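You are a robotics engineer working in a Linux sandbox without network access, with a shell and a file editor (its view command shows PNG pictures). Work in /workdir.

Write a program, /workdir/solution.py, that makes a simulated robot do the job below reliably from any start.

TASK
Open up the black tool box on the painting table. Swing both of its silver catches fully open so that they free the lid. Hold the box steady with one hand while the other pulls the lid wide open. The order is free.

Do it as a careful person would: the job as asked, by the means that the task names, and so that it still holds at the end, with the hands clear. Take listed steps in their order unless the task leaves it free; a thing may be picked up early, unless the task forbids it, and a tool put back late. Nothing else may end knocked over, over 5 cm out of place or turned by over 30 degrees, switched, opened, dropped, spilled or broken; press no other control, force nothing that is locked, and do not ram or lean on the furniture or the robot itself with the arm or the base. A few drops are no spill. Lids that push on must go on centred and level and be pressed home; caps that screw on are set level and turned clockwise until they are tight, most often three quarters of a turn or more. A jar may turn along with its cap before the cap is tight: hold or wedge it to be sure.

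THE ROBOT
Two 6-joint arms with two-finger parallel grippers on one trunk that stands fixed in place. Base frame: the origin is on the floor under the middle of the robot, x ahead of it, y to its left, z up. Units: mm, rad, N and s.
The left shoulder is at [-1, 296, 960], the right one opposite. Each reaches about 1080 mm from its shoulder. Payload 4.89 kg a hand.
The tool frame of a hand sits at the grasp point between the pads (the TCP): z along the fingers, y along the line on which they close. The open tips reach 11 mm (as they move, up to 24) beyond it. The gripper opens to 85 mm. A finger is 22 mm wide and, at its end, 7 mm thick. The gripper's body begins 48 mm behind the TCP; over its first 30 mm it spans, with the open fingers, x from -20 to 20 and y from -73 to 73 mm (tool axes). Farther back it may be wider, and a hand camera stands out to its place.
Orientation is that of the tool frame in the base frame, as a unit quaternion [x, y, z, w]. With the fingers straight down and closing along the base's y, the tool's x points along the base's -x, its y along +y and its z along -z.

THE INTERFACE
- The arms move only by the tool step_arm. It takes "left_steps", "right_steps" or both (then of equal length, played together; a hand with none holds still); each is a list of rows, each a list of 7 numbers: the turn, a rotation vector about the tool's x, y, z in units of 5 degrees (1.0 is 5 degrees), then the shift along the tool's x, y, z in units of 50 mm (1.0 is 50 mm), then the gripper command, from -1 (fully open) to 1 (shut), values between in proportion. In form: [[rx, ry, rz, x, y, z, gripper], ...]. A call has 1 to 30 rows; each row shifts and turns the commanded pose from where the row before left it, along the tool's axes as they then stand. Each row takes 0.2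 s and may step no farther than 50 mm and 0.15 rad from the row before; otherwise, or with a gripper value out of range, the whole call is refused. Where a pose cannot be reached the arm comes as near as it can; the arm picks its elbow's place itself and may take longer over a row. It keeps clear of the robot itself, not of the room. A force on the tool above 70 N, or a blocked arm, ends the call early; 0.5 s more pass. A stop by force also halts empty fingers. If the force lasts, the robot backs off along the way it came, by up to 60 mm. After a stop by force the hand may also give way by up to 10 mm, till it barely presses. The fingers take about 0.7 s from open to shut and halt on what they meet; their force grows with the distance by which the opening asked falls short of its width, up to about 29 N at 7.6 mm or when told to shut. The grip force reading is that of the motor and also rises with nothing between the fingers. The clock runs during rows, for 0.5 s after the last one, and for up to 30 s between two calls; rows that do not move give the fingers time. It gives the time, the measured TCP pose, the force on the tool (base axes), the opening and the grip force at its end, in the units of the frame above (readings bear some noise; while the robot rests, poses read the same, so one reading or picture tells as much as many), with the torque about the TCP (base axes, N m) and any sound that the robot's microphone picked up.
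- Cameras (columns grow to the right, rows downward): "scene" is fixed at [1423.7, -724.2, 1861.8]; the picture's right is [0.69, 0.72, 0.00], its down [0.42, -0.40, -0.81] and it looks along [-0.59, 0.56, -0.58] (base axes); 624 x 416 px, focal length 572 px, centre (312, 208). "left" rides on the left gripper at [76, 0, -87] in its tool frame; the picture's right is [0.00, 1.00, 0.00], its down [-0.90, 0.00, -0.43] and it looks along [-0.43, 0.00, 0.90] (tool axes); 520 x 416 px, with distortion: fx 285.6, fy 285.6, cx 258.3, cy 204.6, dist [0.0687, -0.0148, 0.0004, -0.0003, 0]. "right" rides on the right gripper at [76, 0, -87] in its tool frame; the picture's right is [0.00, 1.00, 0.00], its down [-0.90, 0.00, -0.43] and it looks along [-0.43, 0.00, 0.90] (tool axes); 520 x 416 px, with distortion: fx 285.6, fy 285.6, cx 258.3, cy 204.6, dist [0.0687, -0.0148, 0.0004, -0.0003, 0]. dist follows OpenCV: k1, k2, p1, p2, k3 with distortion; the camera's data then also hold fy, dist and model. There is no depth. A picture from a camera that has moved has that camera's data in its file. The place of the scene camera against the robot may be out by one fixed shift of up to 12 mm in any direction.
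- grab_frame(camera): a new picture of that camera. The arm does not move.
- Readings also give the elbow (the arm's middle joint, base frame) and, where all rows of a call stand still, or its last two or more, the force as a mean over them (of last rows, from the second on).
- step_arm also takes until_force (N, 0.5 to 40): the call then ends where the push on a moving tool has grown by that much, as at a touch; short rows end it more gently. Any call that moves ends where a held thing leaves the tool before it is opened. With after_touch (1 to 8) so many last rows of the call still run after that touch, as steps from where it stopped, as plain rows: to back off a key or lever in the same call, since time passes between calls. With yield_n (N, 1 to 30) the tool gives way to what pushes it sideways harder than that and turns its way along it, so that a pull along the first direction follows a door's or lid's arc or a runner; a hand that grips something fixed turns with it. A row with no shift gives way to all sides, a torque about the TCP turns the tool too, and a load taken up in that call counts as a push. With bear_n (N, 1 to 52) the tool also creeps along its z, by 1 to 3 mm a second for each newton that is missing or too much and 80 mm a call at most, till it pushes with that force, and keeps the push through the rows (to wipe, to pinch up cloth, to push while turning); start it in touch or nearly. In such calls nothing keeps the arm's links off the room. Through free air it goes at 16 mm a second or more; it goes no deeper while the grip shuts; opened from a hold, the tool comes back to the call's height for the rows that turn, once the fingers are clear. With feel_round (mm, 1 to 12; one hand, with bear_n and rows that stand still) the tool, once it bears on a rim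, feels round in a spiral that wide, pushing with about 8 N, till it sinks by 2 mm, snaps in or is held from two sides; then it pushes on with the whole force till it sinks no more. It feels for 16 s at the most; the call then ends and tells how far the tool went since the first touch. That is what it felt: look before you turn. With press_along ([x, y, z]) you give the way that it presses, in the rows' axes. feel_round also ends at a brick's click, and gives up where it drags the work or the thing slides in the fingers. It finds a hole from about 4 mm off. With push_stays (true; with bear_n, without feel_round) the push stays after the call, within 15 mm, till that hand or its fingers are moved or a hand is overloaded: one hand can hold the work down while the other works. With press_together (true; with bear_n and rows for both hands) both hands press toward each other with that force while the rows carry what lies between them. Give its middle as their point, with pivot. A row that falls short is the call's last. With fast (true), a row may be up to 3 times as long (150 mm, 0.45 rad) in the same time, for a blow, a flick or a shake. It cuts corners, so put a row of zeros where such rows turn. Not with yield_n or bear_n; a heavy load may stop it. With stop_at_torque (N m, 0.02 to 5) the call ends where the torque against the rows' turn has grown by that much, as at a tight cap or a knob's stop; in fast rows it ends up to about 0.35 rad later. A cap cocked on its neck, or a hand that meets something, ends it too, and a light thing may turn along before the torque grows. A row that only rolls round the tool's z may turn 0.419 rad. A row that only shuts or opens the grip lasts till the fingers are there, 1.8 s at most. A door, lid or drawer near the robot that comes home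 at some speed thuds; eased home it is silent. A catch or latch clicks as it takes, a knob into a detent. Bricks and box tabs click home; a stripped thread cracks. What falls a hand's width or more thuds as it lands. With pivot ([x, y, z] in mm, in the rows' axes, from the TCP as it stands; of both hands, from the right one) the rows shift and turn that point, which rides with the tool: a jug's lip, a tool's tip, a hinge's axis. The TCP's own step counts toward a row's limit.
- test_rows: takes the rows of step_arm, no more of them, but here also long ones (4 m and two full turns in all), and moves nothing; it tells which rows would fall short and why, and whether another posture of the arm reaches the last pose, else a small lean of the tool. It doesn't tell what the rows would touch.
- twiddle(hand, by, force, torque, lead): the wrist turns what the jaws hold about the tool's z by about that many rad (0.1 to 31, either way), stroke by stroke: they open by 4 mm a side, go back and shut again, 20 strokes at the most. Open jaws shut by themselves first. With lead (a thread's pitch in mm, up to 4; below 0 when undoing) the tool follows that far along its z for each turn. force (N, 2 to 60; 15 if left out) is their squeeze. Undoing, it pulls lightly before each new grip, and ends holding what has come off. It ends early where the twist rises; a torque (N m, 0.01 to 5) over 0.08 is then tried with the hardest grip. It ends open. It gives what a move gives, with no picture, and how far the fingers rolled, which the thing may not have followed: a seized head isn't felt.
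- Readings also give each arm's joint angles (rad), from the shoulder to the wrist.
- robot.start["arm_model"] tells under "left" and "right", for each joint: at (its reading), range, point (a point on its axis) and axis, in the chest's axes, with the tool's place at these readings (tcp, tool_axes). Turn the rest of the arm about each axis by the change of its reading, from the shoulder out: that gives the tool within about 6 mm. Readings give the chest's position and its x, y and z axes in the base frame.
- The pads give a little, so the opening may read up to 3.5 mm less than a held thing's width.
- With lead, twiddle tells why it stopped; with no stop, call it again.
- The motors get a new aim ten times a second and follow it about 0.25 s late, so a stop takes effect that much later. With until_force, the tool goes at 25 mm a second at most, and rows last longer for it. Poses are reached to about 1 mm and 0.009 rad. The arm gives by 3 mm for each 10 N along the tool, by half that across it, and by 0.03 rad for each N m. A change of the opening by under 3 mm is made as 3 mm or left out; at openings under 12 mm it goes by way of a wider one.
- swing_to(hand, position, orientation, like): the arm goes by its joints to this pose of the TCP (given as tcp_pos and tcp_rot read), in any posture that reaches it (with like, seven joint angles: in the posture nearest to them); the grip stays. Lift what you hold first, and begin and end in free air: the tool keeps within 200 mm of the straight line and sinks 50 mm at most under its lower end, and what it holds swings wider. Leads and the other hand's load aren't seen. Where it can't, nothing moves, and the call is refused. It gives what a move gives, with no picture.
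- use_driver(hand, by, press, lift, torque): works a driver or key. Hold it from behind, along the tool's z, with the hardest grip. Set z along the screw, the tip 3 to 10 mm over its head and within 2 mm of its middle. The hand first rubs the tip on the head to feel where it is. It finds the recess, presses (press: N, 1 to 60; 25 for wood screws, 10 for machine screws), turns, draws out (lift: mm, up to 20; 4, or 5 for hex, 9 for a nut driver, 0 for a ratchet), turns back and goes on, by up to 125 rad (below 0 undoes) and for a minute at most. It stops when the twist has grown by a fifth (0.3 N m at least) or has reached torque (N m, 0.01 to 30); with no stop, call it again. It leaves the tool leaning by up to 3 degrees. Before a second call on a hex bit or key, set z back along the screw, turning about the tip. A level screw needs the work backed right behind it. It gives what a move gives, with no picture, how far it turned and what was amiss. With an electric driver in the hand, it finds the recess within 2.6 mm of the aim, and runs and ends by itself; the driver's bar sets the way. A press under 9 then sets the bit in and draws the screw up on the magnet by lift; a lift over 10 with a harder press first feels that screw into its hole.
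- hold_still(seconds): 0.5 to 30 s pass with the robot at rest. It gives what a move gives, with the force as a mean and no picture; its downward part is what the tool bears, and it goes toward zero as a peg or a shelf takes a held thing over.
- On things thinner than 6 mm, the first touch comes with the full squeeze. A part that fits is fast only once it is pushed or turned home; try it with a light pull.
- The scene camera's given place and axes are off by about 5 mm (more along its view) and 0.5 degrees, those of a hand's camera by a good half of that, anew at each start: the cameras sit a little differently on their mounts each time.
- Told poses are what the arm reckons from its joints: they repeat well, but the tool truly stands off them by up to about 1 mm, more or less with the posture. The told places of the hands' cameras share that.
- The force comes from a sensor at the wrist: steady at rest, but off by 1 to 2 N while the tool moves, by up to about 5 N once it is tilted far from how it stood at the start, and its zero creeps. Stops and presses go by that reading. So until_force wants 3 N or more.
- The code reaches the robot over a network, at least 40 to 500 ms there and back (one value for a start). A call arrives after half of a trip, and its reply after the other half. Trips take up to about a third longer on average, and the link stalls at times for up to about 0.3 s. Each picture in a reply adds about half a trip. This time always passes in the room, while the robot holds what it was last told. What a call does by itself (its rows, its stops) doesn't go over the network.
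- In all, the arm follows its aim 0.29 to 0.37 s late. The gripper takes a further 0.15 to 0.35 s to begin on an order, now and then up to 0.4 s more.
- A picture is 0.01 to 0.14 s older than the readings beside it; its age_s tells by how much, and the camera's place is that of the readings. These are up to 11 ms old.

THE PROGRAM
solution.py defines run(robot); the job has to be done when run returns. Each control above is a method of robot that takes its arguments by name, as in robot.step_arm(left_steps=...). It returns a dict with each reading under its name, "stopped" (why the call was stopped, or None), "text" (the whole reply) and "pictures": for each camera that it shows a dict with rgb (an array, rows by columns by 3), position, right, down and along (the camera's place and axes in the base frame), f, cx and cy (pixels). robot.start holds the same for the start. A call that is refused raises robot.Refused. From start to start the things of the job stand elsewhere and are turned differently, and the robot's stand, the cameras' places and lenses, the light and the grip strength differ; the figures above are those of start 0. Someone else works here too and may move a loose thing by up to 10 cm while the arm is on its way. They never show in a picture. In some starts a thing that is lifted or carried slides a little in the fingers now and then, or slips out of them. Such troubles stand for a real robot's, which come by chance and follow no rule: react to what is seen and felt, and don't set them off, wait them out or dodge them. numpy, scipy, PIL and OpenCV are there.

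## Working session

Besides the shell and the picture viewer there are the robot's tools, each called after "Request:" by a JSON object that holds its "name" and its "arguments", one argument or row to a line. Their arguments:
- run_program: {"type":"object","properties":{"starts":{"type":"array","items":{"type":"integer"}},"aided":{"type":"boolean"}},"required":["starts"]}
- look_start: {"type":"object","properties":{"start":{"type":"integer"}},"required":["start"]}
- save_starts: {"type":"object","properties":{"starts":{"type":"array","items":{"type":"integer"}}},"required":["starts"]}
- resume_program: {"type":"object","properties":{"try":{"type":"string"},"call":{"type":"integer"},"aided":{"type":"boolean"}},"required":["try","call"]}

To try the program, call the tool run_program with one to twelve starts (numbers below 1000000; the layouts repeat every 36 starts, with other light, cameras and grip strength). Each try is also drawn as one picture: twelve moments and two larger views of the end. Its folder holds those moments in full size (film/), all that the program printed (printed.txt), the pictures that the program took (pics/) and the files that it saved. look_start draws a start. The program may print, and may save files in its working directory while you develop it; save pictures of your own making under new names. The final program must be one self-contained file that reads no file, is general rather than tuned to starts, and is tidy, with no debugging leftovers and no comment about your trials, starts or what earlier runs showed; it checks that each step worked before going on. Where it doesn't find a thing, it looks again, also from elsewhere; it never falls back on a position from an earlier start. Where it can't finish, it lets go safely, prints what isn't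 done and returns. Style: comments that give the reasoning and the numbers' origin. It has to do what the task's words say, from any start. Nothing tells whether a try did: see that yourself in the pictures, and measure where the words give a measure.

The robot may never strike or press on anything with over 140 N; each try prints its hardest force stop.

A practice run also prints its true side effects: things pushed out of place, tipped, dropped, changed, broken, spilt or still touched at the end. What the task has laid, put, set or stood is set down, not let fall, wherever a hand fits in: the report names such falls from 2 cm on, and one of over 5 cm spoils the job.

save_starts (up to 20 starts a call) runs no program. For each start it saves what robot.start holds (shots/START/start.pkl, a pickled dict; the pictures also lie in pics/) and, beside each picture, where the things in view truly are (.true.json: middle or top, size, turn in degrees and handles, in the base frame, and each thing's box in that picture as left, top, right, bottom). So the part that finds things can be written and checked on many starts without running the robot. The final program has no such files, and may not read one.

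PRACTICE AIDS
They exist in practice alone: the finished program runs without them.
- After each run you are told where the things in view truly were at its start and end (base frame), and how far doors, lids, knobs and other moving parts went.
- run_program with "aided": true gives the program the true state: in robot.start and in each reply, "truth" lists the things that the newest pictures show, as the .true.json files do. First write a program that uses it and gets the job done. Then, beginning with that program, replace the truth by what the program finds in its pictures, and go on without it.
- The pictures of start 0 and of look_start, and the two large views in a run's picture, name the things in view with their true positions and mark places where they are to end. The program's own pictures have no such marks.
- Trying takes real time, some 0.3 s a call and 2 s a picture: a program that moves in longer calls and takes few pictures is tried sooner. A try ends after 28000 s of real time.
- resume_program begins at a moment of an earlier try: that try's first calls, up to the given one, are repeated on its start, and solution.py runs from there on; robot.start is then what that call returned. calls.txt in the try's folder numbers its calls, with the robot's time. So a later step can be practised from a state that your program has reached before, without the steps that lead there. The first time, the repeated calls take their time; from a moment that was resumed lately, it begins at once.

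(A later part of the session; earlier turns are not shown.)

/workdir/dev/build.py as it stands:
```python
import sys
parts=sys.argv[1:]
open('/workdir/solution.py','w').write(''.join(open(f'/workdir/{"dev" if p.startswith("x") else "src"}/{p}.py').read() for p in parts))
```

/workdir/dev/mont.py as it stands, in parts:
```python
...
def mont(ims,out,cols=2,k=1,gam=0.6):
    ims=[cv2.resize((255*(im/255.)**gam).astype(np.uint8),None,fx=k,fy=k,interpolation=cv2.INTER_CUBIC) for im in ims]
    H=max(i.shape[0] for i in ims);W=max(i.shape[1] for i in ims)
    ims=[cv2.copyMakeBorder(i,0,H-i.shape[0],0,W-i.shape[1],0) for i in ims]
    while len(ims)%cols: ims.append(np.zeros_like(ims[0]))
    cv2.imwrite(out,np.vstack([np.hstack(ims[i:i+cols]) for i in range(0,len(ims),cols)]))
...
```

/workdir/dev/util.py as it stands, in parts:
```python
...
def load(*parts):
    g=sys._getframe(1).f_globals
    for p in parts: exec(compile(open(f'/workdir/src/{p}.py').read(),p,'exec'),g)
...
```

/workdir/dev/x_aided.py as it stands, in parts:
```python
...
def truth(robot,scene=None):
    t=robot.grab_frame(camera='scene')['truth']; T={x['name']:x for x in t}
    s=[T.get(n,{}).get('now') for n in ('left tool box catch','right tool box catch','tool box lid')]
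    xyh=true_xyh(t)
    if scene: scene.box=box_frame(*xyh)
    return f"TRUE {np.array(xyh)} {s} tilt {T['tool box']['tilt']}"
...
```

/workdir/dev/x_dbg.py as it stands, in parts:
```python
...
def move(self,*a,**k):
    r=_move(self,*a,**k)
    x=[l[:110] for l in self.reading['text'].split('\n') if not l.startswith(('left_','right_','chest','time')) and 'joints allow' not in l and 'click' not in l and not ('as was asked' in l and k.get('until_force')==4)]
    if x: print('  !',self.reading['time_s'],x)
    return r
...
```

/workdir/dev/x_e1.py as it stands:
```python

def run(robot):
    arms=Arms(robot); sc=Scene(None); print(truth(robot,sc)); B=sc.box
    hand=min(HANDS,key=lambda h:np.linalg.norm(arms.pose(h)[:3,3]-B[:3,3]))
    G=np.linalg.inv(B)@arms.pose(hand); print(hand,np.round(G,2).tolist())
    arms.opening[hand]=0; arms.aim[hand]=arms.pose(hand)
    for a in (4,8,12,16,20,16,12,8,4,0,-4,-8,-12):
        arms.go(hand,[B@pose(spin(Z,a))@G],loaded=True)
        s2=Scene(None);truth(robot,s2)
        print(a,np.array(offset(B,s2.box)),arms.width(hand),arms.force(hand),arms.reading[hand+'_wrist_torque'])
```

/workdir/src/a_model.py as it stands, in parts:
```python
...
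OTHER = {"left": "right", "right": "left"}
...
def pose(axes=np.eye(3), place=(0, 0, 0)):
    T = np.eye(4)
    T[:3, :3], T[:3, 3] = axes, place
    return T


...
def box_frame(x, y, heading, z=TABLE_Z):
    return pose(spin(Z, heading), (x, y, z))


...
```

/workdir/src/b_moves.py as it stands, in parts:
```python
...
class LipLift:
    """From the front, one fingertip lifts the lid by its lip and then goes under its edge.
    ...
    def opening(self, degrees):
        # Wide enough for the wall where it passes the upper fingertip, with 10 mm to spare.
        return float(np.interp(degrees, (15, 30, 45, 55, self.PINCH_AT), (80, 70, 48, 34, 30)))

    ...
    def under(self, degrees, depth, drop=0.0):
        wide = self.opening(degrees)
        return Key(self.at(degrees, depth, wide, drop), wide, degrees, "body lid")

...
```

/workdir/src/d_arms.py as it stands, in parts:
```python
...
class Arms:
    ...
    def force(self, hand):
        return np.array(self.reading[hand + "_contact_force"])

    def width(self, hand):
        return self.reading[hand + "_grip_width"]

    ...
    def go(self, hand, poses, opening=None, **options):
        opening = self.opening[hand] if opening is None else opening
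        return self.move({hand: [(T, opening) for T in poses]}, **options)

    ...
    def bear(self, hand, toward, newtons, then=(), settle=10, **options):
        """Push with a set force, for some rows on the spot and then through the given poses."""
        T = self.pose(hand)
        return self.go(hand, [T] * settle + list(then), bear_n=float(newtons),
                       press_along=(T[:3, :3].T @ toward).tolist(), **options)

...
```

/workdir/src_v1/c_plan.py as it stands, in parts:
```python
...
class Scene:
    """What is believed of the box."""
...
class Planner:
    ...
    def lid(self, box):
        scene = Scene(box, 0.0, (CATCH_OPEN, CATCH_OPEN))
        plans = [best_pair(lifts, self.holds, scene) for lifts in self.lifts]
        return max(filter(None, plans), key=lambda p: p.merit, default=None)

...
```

```bash
cd /workdir && python3 - <<'E'
import pickle
L=pickle.load(open('runs/019_start7/log.pkl','rb'))
print([(l['tag'],l['camera']) for l in L]); print([l['xyh'] for l in L if l['tag']=='check'][-1])
x=[l['xyh'] for l in L if l['tag']=='check'][-1]
open('dev/x_e1.py','w').write('''
def run(robot):
    arms=Arms(robot); B=box_frame%s; plan=Planner().lid(B); hand,lift,hold=plan.worker.hand,plan.worker.how,plan.holder.how; other=OTHER[hand]
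    print(lift)
    legs=lift.legs(hold.ajar+2); arms.aim[hand]=B@legs[0][-1].pose; Bi=np.linalg.inv(B)
    keys=legs[1]+legs[2]
    for i in range(0,len(keys),2):
        ks=keys[i:i+2]
        arms.move({hand:[(B@k.pose,k.opening) for k in ks]},loaded=True)
        s2=Scene(None);t=truth(robot,s2)
        print(round(ks[-1].lid),t.split('[')[2][12:17],(Bi@s2.box)[:2,3],arms.width(hand),Bi[:3,:3]@arms.force(hand),Bi[:3,:3]@arms.force(other),(Bi@arms.pose(other))[:3,3])
'''%(tuple(map(float,x)),))
E
python3 dev/build.py 0_head a_model b_moves c_plan d_arms x_aided x_e1
```

```text
[('start', 'scene'), ('start', 'right'), ('start', 'left'), ('parked', 'scene'), ('parked', 'left'), ('parked', 'right'), ('survey', 'left'), ('survey', 'left'), ('survey', 'right'), ('survey', 'right'), ('check', 'scene'), ('check', 'left'), ('check', 'right'), ('check', 'scene'), ('check', 'left'), ('catch', 'scene'), ('catch', 'left'), ('catch', 'right'), ('check', 'scene'), ('check', 'left'), ('check', 'right'), ('check', 'scene'), ('check', 'left'), ('catch', 'scene'), ('catch', 'left'), ('catch', 'right'), ('check', 'scene'), ('check', 'left'), ('check', 'right'), ('lid', 'scene'), ('lid', 'left'), ('lid', 'right')]
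(np.float64(882.8512182216626), np.float64(-6.0160576247428885), np.float64(57.02227668618352))
```

Request:
{"name": "resume_program", "arguments": {
  "try": "runs/019_start7",
  "call": 89,
  "aided": true
}}

```text
start 7: the program ran to its end; ended at 272 s after 52 calls; force stops 0; side effects: toolbox is still touched; toolbox lid is still touched; picture: runs/021_start7/film.png
truly, at the start (base frame, mm): left tool box catch middle [859.0, 163.0, 1046.0], turned to 0.0 degrees (shut 0.0, open 70.0); right tool box catch middle [718.0, -53.0, 1046.0], turned to 0.0 degrees (shut 0.0, open 70.0); tool box middle [883.0, -6.0, 961.0], turned -123.0 degrees; tool box lid middle [880.0, -4.0, 1086.0], turned to -0.0 degrees (shut 0.0, open 105.0)
truly, at the end (base frame, mm): left tool box catch middle [837.0, 174.0, 1014.0], turned to 70.0 degrees (shut 0.0, open 70.0); right tool box catch middle [702.0, -46.0, 1014.0], turned to 70.0 degrees (shut 0.0, open 70.0); tool box middle [892.0, -11.0, 962.0], turned -122.0 degrees; tool box lid middle [1032.0, -97.0, 1146.0], turned to 99.0 degrees (shut 0.0, open 105.0); sponge middle [1170.0, 300.0, 896.0]; varnish dish middle [1170.0, 80.0, 889.0], turned 90.0 degrees
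truly, parts that move: left tool box catch turns from 0 (shut) to 70 (open) degrees: 0 at the start, 0 to 70 on the way, 70 at the end; right tool box catch turns from 0 (shut) to 70 (open) degrees: 0 at the start, 0 to 70 on the way, 70 at the end; tool box lid turns from 0 (shut) to 105 (open) degrees: -0 at the start, -0 to 99 on the way, 99 at the end
LipLift(along=-18, yaw=25, dips=(18, 0, 15), roll=0, cost=1.5966666666666667)
14 12.6] [ 0.5 -7.8] 81.2 [-2.4  8.9 -1.4] [-0.3 -2.2 16.1] [195.1 100.3 179.3]
14 12.6] [  2.8 -14.6] 81.2 [-3.8  8.2 -1.5] [-0.9 -4.1 16.1] [194.7  99.9 179.4]
16 14.6] [  2.8 -14.6] 80.3 [-1.9  3.2 -2.9] [-0.9 -3.4 16.8] [194.7  99.9 179.4]
21 19.5] [  2.8 -14.6] 76.8 [-1.7  2.5 -2.8] [-0.7 -3.3 17.2] [194.7  99.9 179.4]
26 24.4] [  2.8 -14.6] 73.1 [-1.4  4.1 -2.2] [-0.9 -3.2 16.6] [194.7  99.9 179.3]
31 29.2] [  2.8 -14.6] 69.3 [-0.9  2.3 -2.6] [-0.7 -3.  16.6] [194.7  99.9 179.3]
36 34.0] [  2.8 -14.6] 61.5 [-2.   3.3 -2.1] [-0.6 -3.1 16.9] [194.7  99.9 179.3]
41 38.9] [  2.8 -14.6] 54.5 [-2.6  2.3 -2.4] [-0.6 -2.8 17. ] [194.8 100.  179.3]
45 43.6] [  2.8 -14.6] 47.6 [-2.6  3.7 -1.5] [-0.6 -3.5 16.7] [194.8 100.  179.3]
50 48.2] [  2.8 -14.6] 40.9 [-2.8  2.8 -1.7] [-0.6 -3.3 17. ] [194.8 100.  179.3]
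55 53.0] [  2.8 -14.6] 33.9 [-1.9  3.3 -0.9] [-0.8 -3.  16.8] [194.7 100.1 179.3]
60 57.7] [  2.8 -14.6] 31.3 [-2.8  2.1 -1.9] [-0.7 -2.8 17.1] [194.7 100.1 179.3]
60 55.8] [  3.1 -13.8] 13.6 [-2.9 -0.5 -0.4] [-1.2 -1.4 17.2] [194.8 100.3 179.3]
60 55.8] [  3.  -13.6] 13.6 [-2.8 -0.5 -0.1] [-1.3 -1.2 17.1] [194.8 100.3 179.3]
62 58.3] [  3.  -13.6] 13.6 [-3.  -0.2 -6. ] [-1.1 -1.3 17.5] [194.8 100.3 179.3]
67 62.7] [  3.  -13.6] 13.6 [-1.2  0.2 -5.7] [-1.  -1.7 17.4] [194.8 100.3 179.3]
72 67.2] [  3.  -13.6] 13.3 [ 1.   1.4 -3.9] [-0.9 -2.  17.1] [194.8 100.3 179.3]
77 71.8] [  3.  -13.6] 12.8 [ 4.1  2.7 -1.7] [-1.  -2.5 17. ] [194.8 100.3 179.3]
81 76.5] [  3.  -13.6] 12.8 [ 4.9  2.1 -0.8] [-1.7 -2.5 16.3] [194.8 100.3 179.3]
86 81.0] [  2.7 -13.7] 12.5 [8.2 2.3 2.3] [-2.5 -2.4 15.7] [194.7 100.4 179.3]
91 85.4] [  2.6 -13.5] 11.9 [8.4 1.8 2.9] [-2.7 -1.7 15.2] [194.5 100.5 179.3]
96 91.1] [  0.4 -10.3] 11.6 [3.1 0.9 5.3] [-4.   0.1 14.9] [194.3 101.3 179.3]
99 94.1] [  0.4 -10.3] 11.3 [2.1 0.8 4.9] [-3.8 -0.4 16.8] [194.3 101.3 179.3]
101 95.8] [  0.4 -10.3] 10.7 [4.9 0.8 8. ] [-3.6 -0.9 17.2] [194.3 101.3 179.3]
102 97.5] [  0.4 -10.3] 10.7 [5.9 0.5 8.3] [-3.7 -0.6 16.9] [194.3 101.3 179.3]
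104 98.9] [  0.4 -10.3] 10.7 [4.3 1.6 7.5] [-3.5 -0.6 17. ] [194.3 101.3 179.3]
```

```bash
cd /workdir && cat > dev/logs.py <<'E'
import pickle,cv2,numpy as np,sys
def read(run):
    L=pickle.load(open(f'/workdir/runs/{run}/log.pkl','rb'))
    for l in L: l['pic']['rgb']=cv2.imdecode(l['pic'].pop('png'),1)
    return L
if __name__=='__main__':
    from mont import mont
    L=read(sys.argv[1]); idx=[int(i) for i in sys.argv[4:]]
    print([(i,l['tag'],l['camera'][0]) for i,l in enumerate(L)])
    mont([L[i]['pic']['rgb'][...,::-1] for i in idx],'/workdir/pics/z.png',int(sys.argv[2]),float(sys.argv[3]),0.75)
E
python3 dev/logs.py 019_start7 3 1 1 2 4 6 7 8 29 30 31
```

```text
[(0, 'start', 's'), (1, 'start', 'r'), (2, 'start', 'l'), (3, 'parked', 's'), (4, 'parked', 'l'), (5, 'parked', 'r'), (6, 'survey', 'l'), (7, 'survey', 'l'), (8, 'survey', 'r'), (9, 'survey', 'r'), (10, 'check', 's'), (11, 'check', 'l'), (12, 'check', 'r'), (13, 'check', 's'), (14, 'check', 'l'), (15, 'catch', 's'), (16, 'catch', 'l'), (17, 'catch', 'r'), (18, 'check', 's'), (19, 'check', 'l'), (20, 'check', 'r'), (21, 'check', 's'), (22, 'check', 'l'), (23, 'catch', 's'), (24, 'catch', 'l'), (25, 'catch', 'r'), (26, 'check', 's'), (27, 'check', 'l'), (28, 'check', 'r'), (29, 'lid', 's'), (30, 'lid', 'l'), (31, 'lid', 'r')]
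```

View /workdir/pics/z.png

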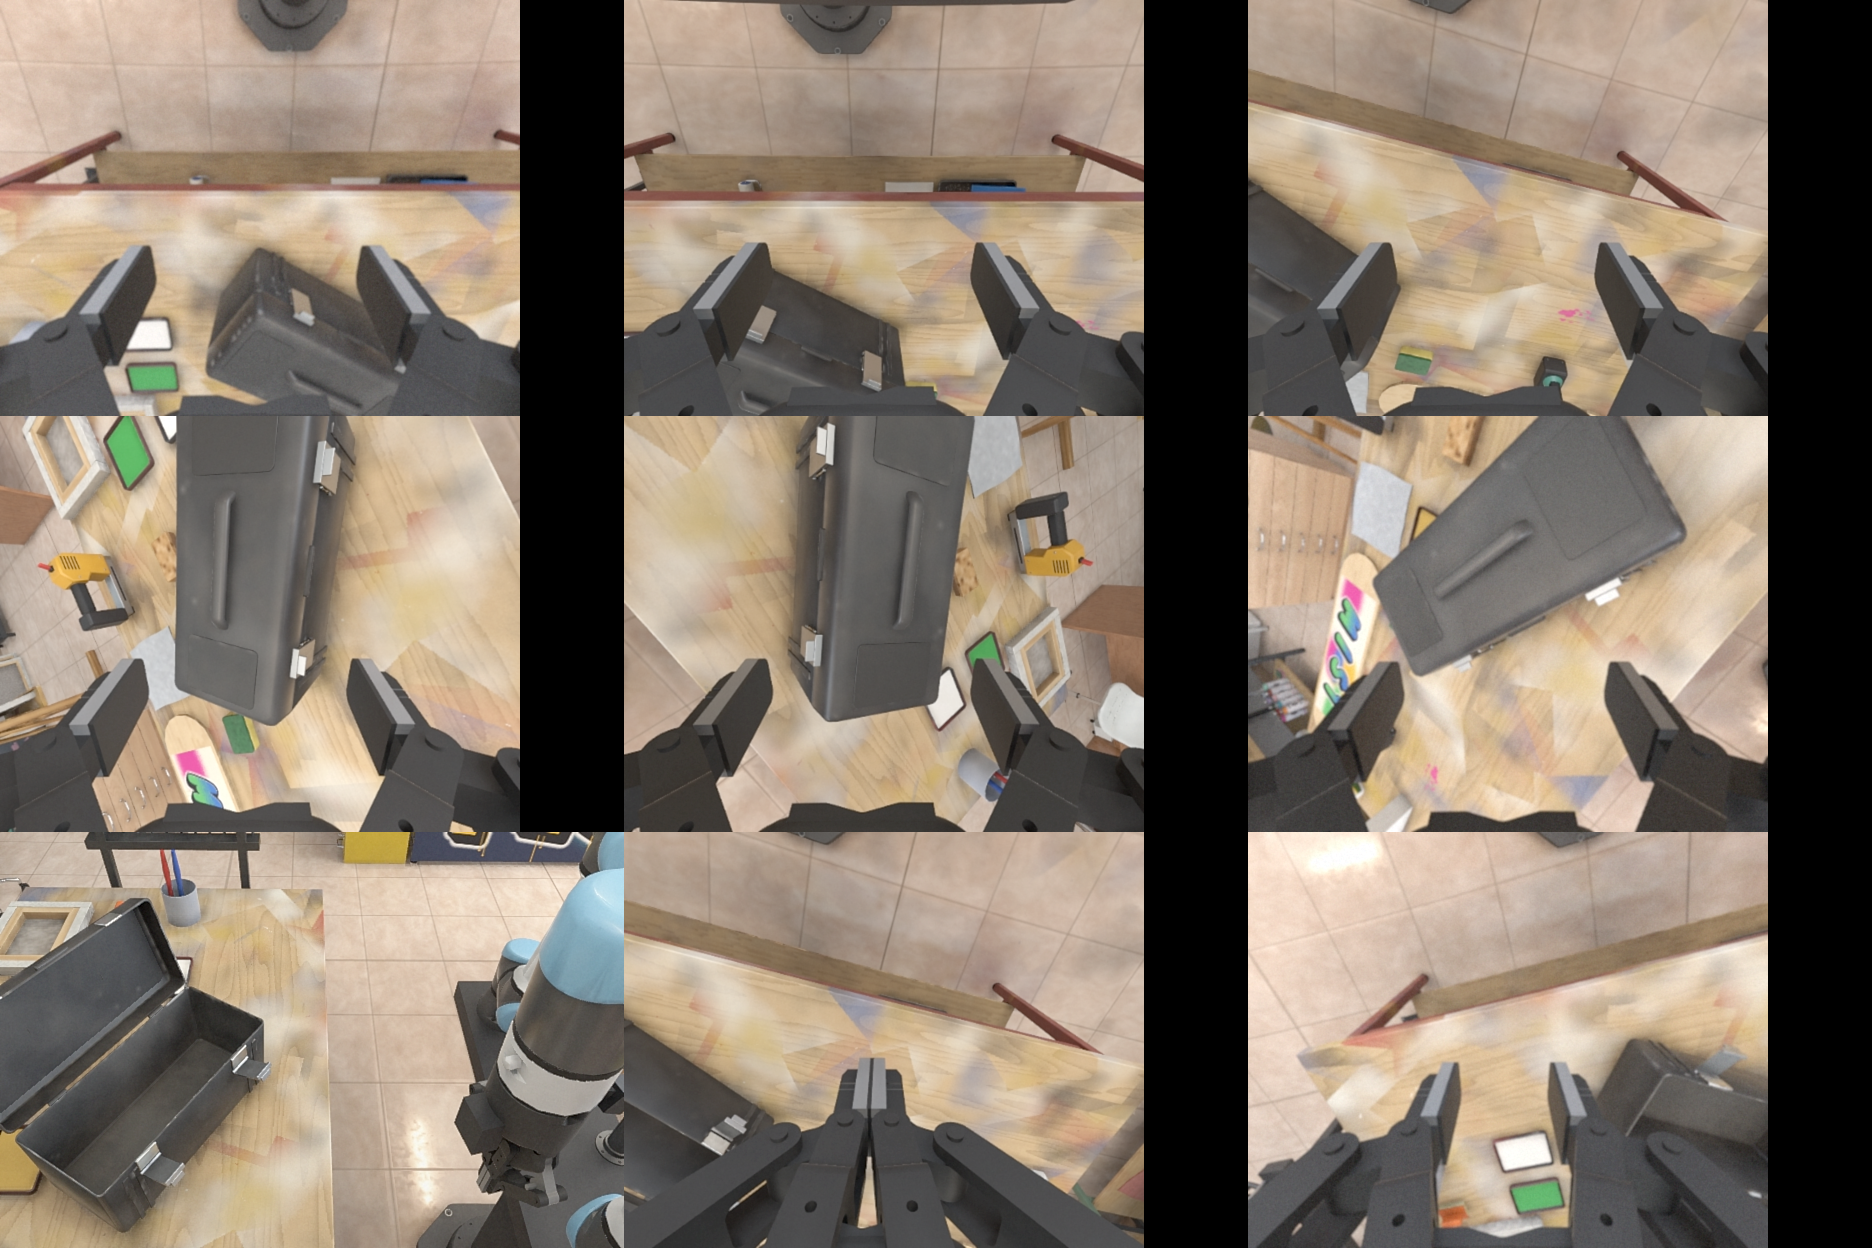

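```bash
cd /workdir && cat > dev/x_e1.py <<'E'

def run(robot):
    arms=Arms(robot); B=box_frame(882.8512182216626,-6.0160576247428885,57.02227668618352); lift=LipLift(-18,25,(18,0,15),0,0); hand,other='right','left'
    aj=np.degrees(np.arctan2(44,206))+2
    arms.aim[hand]=B@lift.under(aj,7).pose; Bi=np.linalg.inv(B)
    for d in np.arange(7,30,1.5):
        arms.go(hand,[B@lift.under(aj,d).pose],loaded=True,opening=80)
        s2=Scene(None);t=truth(robot,s2)
        print(d,t.split('[')[2][12:17],(Bi@s2.box)[:2,3],Bi[:3,:3]@arms.force(hand),(Bi@arms.pose(hand))[:3,3],Bi[:3,:3]@arms.force(other),(Bi@arms.pose(other))[:3,3])
        if d in (7,13,28): cv2.imwrite(f'a{int(d)}.png',robot.grab_frame(camera=hand)['pictures'][hand]['rgb'][...,::-1]);cv2.imwrite(f'b{int(d)}.png',robot.grab_frame(camera=other)['pictures'][other]['rgb'][...,::-1])
E
python3 dev/build.py 0_head a_model b_moves c_plan d_arms x_aided x_e1
```

```text
(no output)
```

Request:
{"name": "resume_program", "arguments": {
  "try": "runs/019_start7",
  "call": 89,
  "aided": true
}}

```text
start 7: the program ran to its end; ended at 246 s after 38 calls; force stops 0; side effects: toolbox is still touched; toolbox lid is still touched; picture: runs/022_start7/film.png
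truly, at the start (base frame, mm): left tool box catch middle [859.0, 163.0, 1046.0], turned to 0.0 degrees (shut 0.0, open 70.0); right tool box catch middle [718.0, -53.0, 1046.0], turned to 0.0 degrees (shut 0.0, open 70.0); tool box middle [883.0, -6.0, 961.0], turned -123.0 degrees; tool box lid middle [880.0, -4.0, 1086.0], turned to -0.0 degrees (shut 0.0, open 105.0)
truly, at the end (base frame, mm): left tool box catch middle [839.0, 175.0, 1014.0], turned to 70.0 degrees (shut 0.0, open 70.0); right tool box catch middle [702.0, -44.0, 1014.0], turned to 70.0 degrees (shut 0.0, open 70.0); tool box middle [892.0, -11.0, 962.0], turned -122.0 degrees; tool box lid middle [900.0, -15.0, 1110.0], turned to 13.0 degrees (shut 0.0, open 105.0); sponge middle [1170.0, 300.0, 896.0]; varnish dish middle [1170.0, 80.0, 889.0], turned 90.0 degrees
truly, parts that move: left tool box catch turns from 0 (shut) to 70 (open) degrees: 0 at the start, 0 to 70 on the way, 70 at the end; right tool box catch turns from 0 (shut) to 70 (open) degrees: 0 at the start, 0 to 70 on the way, 70 at the end; tool box lid turns from 0 (shut) to 105 (open) degrees: -0 at the start, -0 to 13.2 on the way, 13 at the end
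7.0 13.1] [-0.2 -3.5] [-1.1  2.5 -3. ] [-13.6  96.7 256.9] [ 1.3 -0.5 16.5] [196.3 101.1 179.4]
8.5 13.2] [-0.2 -3.5] [-1.8  6.  -2.6] [-13.5  96.2 257.3] [ 1.3 -0.7 16.4] [196.3 101.1 179.4]
10.0 13.0] [-0.2 -3.5] [-2.1  6.6 -1.9] [-13.6  96.1 256.9] [ 1.6 -1.  16.3] [196.3 101.1 179.4]
11.5 13.0] [-0.2 -3.5] [-2.   9.  -1.2] [-13.6  96.  256.7] [ 1.6 -1.  16.3] [196.3 101.1 179.4]
13.0 12.8] [-0.5 -5.3] [-3.5  9.1 -1.8] [-14.2  94.2 255.8] [ 0.6 -2.5 16.4] [195.7 101.  179.3]
14.5 12.8] [-0.5 -5.3] [-3.2 11.2 -0.5] [-14.1  93.9 256.2] [ 0.3 -1.8 16.7] [195.7 101.  179.4]
16.0 12.6] [ 0.7 -8.4] [-3.9  9.5 -1.4] [-14.1  91.  255.1] [ 0.1 -3.1 16.3] [195.1 100.4 179.4]
17.5 12.6] [ 0.7 -8.4] [-3.3 11.3 -0.9] [-14.   90.6 255.3] [ 0.  -3.2 16.6] [195.2 100.5 179.4]
19.0 12.8] [  1.  -10.1] [-3.8  9.7 -1. ] [-14.   88.  254.2] [ 0.1 -3.6 16.4] [195.1 100.3 179.4]
20.5 13.0] [  1.  -10.1] [-2.8  3.4 -2.1] [-14.1  83.9 253.2] [-0.2 -2.6 16.5] [195.1 100.3 179.4]
22.0 12.8] [  1.  -10.1] [-2.4  4.4 -2. ] [-13.5  83.2 252. ] [-0.1 -2.9 16.8] [195.1 100.3 179.4]
23.5 12.9] [  1.  -10.1] [-2.1  4.2 -2.3] [-13.5  81.2 252.1] [-0.4 -2.4 16.7] [195.1 100.3 179.4]
25.0 13.0] [  1.  -10.1] [-2.1  3.9 -2.9] [-13.4  79.5 251.9] [-0.3 -2.5 16.7] [195.1 100.3 179.4]
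26.5 12.8] [  1.  -10.1] [-3.1  4.  -2.6] [-13.   78.5 250.7] [-0.2 -2.6 17. ] [195.1 100.3 179.4]
28.0 12.9] [  1.  -10.1] [-2.   4.3 -2.3] [-13.1  76.9 250.9] [-0.4 -2.4 16.7] [195.1 100.3 179.4]
29.5 13.0] [  1.  -10.1] [-2.   4.  -2.1] [-13.4  75.4 250.4] [-0.2 -2.5 16.9] [195.1 100.3 179.4]
```

```bash
cd /workdir && cat > dev/x_e1.py <<'E'

def run(robot):
    arms=Arms(robot); B=box_frame(882.8512182216626,-6.0160576247428885,57.02227668618352); hand,other='right','left'
    aj=np.degrees(np.arctan2(44,206))+2
    arms.opening[other]=0
    arms.bear(other,-Z,36,push_stays=True)
    Bi=np.linalg.inv(B); arms.aim[hand]=B@LipLift(-18,25,(18,0,15),0,0).under(aj,7).pose
    B=B@pose(place=(0,-3.5,0))
    for dip in (32,18,4):
        lift=LipLift(-18,25,(dip,0,15),0,0); print('dip',dip)
        arms.go(hand,[B@lift.under(aj,4).pose],loaded=True,opening=80,step=3)
        for d in np.arange(6,22,3):
            arms.go(hand,[B@lift.under(aj,d).pose],loaded=True,opening=80)
            s2=Scene(None);t=truth(robot,s2)
            print(d,t.split('[')[2][12:17],(Bi@s2.box)[:2,3],Bi[:3,:3]@arms.force(hand),(Bi@arms.pose(hand))[:3,3],Bi[:3,:3]@arms.force(other),(Bi@arms.pose(other))[:3,3])
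        arms.go(hand,[B@lift.under(aj,4).pose],loaded=True,opening=80,step=3)
E
python3 dev/build.py 0_head a_model b_moves c_plan d_arms x_aided x_e1; cat runs/017_start12/printed.txt | tail -5
```

```text
  r 104 [  15.4 -212.8  252. ] F [-2.9 -3.7  5.1] w 22.3 
  l  [-234.1   36.1  176.7] F [-1.1  1.  17.1] w 0.0 
TRUE [716.3 235.7 -88.2] [70.0, 70.0, 102.7] tilt 0
  r open [  15.4 -212.8  251.7] F [-1.1 -1.7  0. ] w 46.1 
TRUE [716.3 235.7 -88.2] [70.0, 70.0, 105.0] tilt 0
```

Request:
{"name": "resume_program", "arguments": {
  "try": "runs/019_start7",
  "call": 89,
  "aided": true
}}

```text
start 7: the program ran to its end; ended at 262 s after 43 calls; force stops 0; side effects: toolbox is still touched; toolbox lid is still touched; picture: runs/023_start7/film.png
truly, at the start (base frame, mm): left tool box catch middle [859.0, 163.0, 1046.0], turned to 0.0 degrees (shut 0.0, open 70.0); right tool box catch middle [718.0, -53.0, 1046.0], turned to 0.0 degrees (shut 0.0, open 70.0); tool box middle [883.0, -6.0, 961.0], turned -123.0 degrees; tool box lid middle [880.0, -4.0, 1086.0], turned to -0.0 degrees (shut 0.0, open 105.0)
truly, at the end (base frame, mm): left tool box catch middle [839.0, 172.0, 1014.0], turned to 70.0 degrees (shut 0.0, open 70.0); tool box middle [899.0, -11.0, 962.0], turned -120.0 degrees; tool box lid middle [901.0, -12.0, 1099.0], turned to 6.8 degrees (shut 0.0, open 105.0); sponge middle [1170.0, 300.0, 896.0]; varnish dish middle [1170.0, 80.0, 889.0], turned 90.0 degrees
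truly, parts that move: left tool box catch turns from 0 (shut) to 70 (open) degrees: 0 at the start, 0 to 70 on the way, 70 at the end; right tool box catch turns from 0 (shut) to 70 (open) degrees: 0 at the start, 0 to 70 on the way, 69.9 at the end; tool box lid turns from 0 (shut) to 105 (open) degrees: -0 at the start, -0 to 14.4 on the way, 6.8 at the end
dip 32
6 14.1] [-0.2 -3.5] [-0.7  4.9 -2.3] [-14.2  84.9 258.2] [ 3.3 -3.6 35.9] [196.2 101.4 179.3]
9 14.3] [-0.2 -3.5] [-1.4  5.3 -1.9] [-14.8  81.2 256.9] [ 3.8 -3.4 35.8] [196.2 101.4 179.3]
12 14.2] [-0.2 -3.5] [-2.   4.7 -2.3] [-14.6  79.1 255.2] [ 3.7 -3.5 36. ] [196.2 101.4 179.3]
15 14.1] [-0.2 -3.5] [-1.8  5.2 -2.1] [-14.7  77.1 253.3] [ 3.6 -3.7 35.9] [196.2 101.4 179.3]
18 14.1] [-0.2 -3.5] [-2.3  5.  -2.2] [-14.2  74.1 251.7] [ 3.6 -3.6 36. ] [196.2 101.4 179.3]
21 14.1] [-0.2 -3.5] [-1.   5.4 -2.2] [-14.7  71.9 250.2] [ 3.7 -3.7 35.5] [196.2 101.4 179.3]
dip 18
6 13.3] [-0.2 -3.5] [-0.9  4.8 -2.2] [-14.2  95.8 257.6] [ 3.1 -3.5 35.7] [196.2 101.5 179.3]
9 13.2] [-0.2 -3.5] [-2.3  9.2 -1.2] [-14.1  95.4 257.8] [ 3.3 -4.  35.6] [196.2 101.5 179.3]
12 13.0] [ 0.2 -5.8] [-3.4 10.6 -1.6] [-14.   93.1 257. ] [ 2.6 -3.8 35.3] [195.8 101.4 179.2]
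15 13.3] [ 0.3 -7.4] [-3.7 10.9 -1.1] [-14.5  89.7 256.1] [ 1.6 -4.5 35. ] [195.1 101.3 179.2]
18 13.6] [ 0.3 -7.4] [-2.3  4.5 -2.6] [-14.7  83.9 254.5] [ 1.9 -3.8 35.3] [195.1 101.3 179.2]
21 13.5] [ 0.3 -7.4] [-1.7  3.8 -2.6] [-14.6  80.6 252.9] [ 1.3 -3.5 35.6] [195.1 101.3 179.2]
dip 4
6 11.4] [ 0.5 -8.2] [-4.5  8.8 -1.6] [-14.5 109.1 255. ] [ 2.1 -4.1 34.7] [195.2 101.3 179.2]
9 11.7] [ 1.1 -9. ] [-3.5 10.7 -0.9] [-14.7 106.6 254.8] [ 1.3 -4.8 34.6] [195.  101.2 179.2]
12 12.8] [  2.2 -10.7] [-1.2  9.9 -0.7] [-14.2 103.4 254.9] [ 0.8 -5.2 35.2] [194.9 101.1 179.2]
15 13.3] [  3.3 -12.4] [-1.1  9.8 -0.7] [-14.  100.4 254.8] [-1.4 -4.1 34.6] [194.7 101.  179.2]
18 13.8] [  3.  -13.7] [-0.6  9.3 -0.8] [-14.   97.3 254.9] [-1.8 -4.5 34.6] [194.6 101.  179. ]
21 14.1] [  4.6 -16.3] [-0.5  9.1 -0.5] [-13.8  94.4 254.3] [-1.6 -4.9 34.4] [194.5 100.8 179. ]
```

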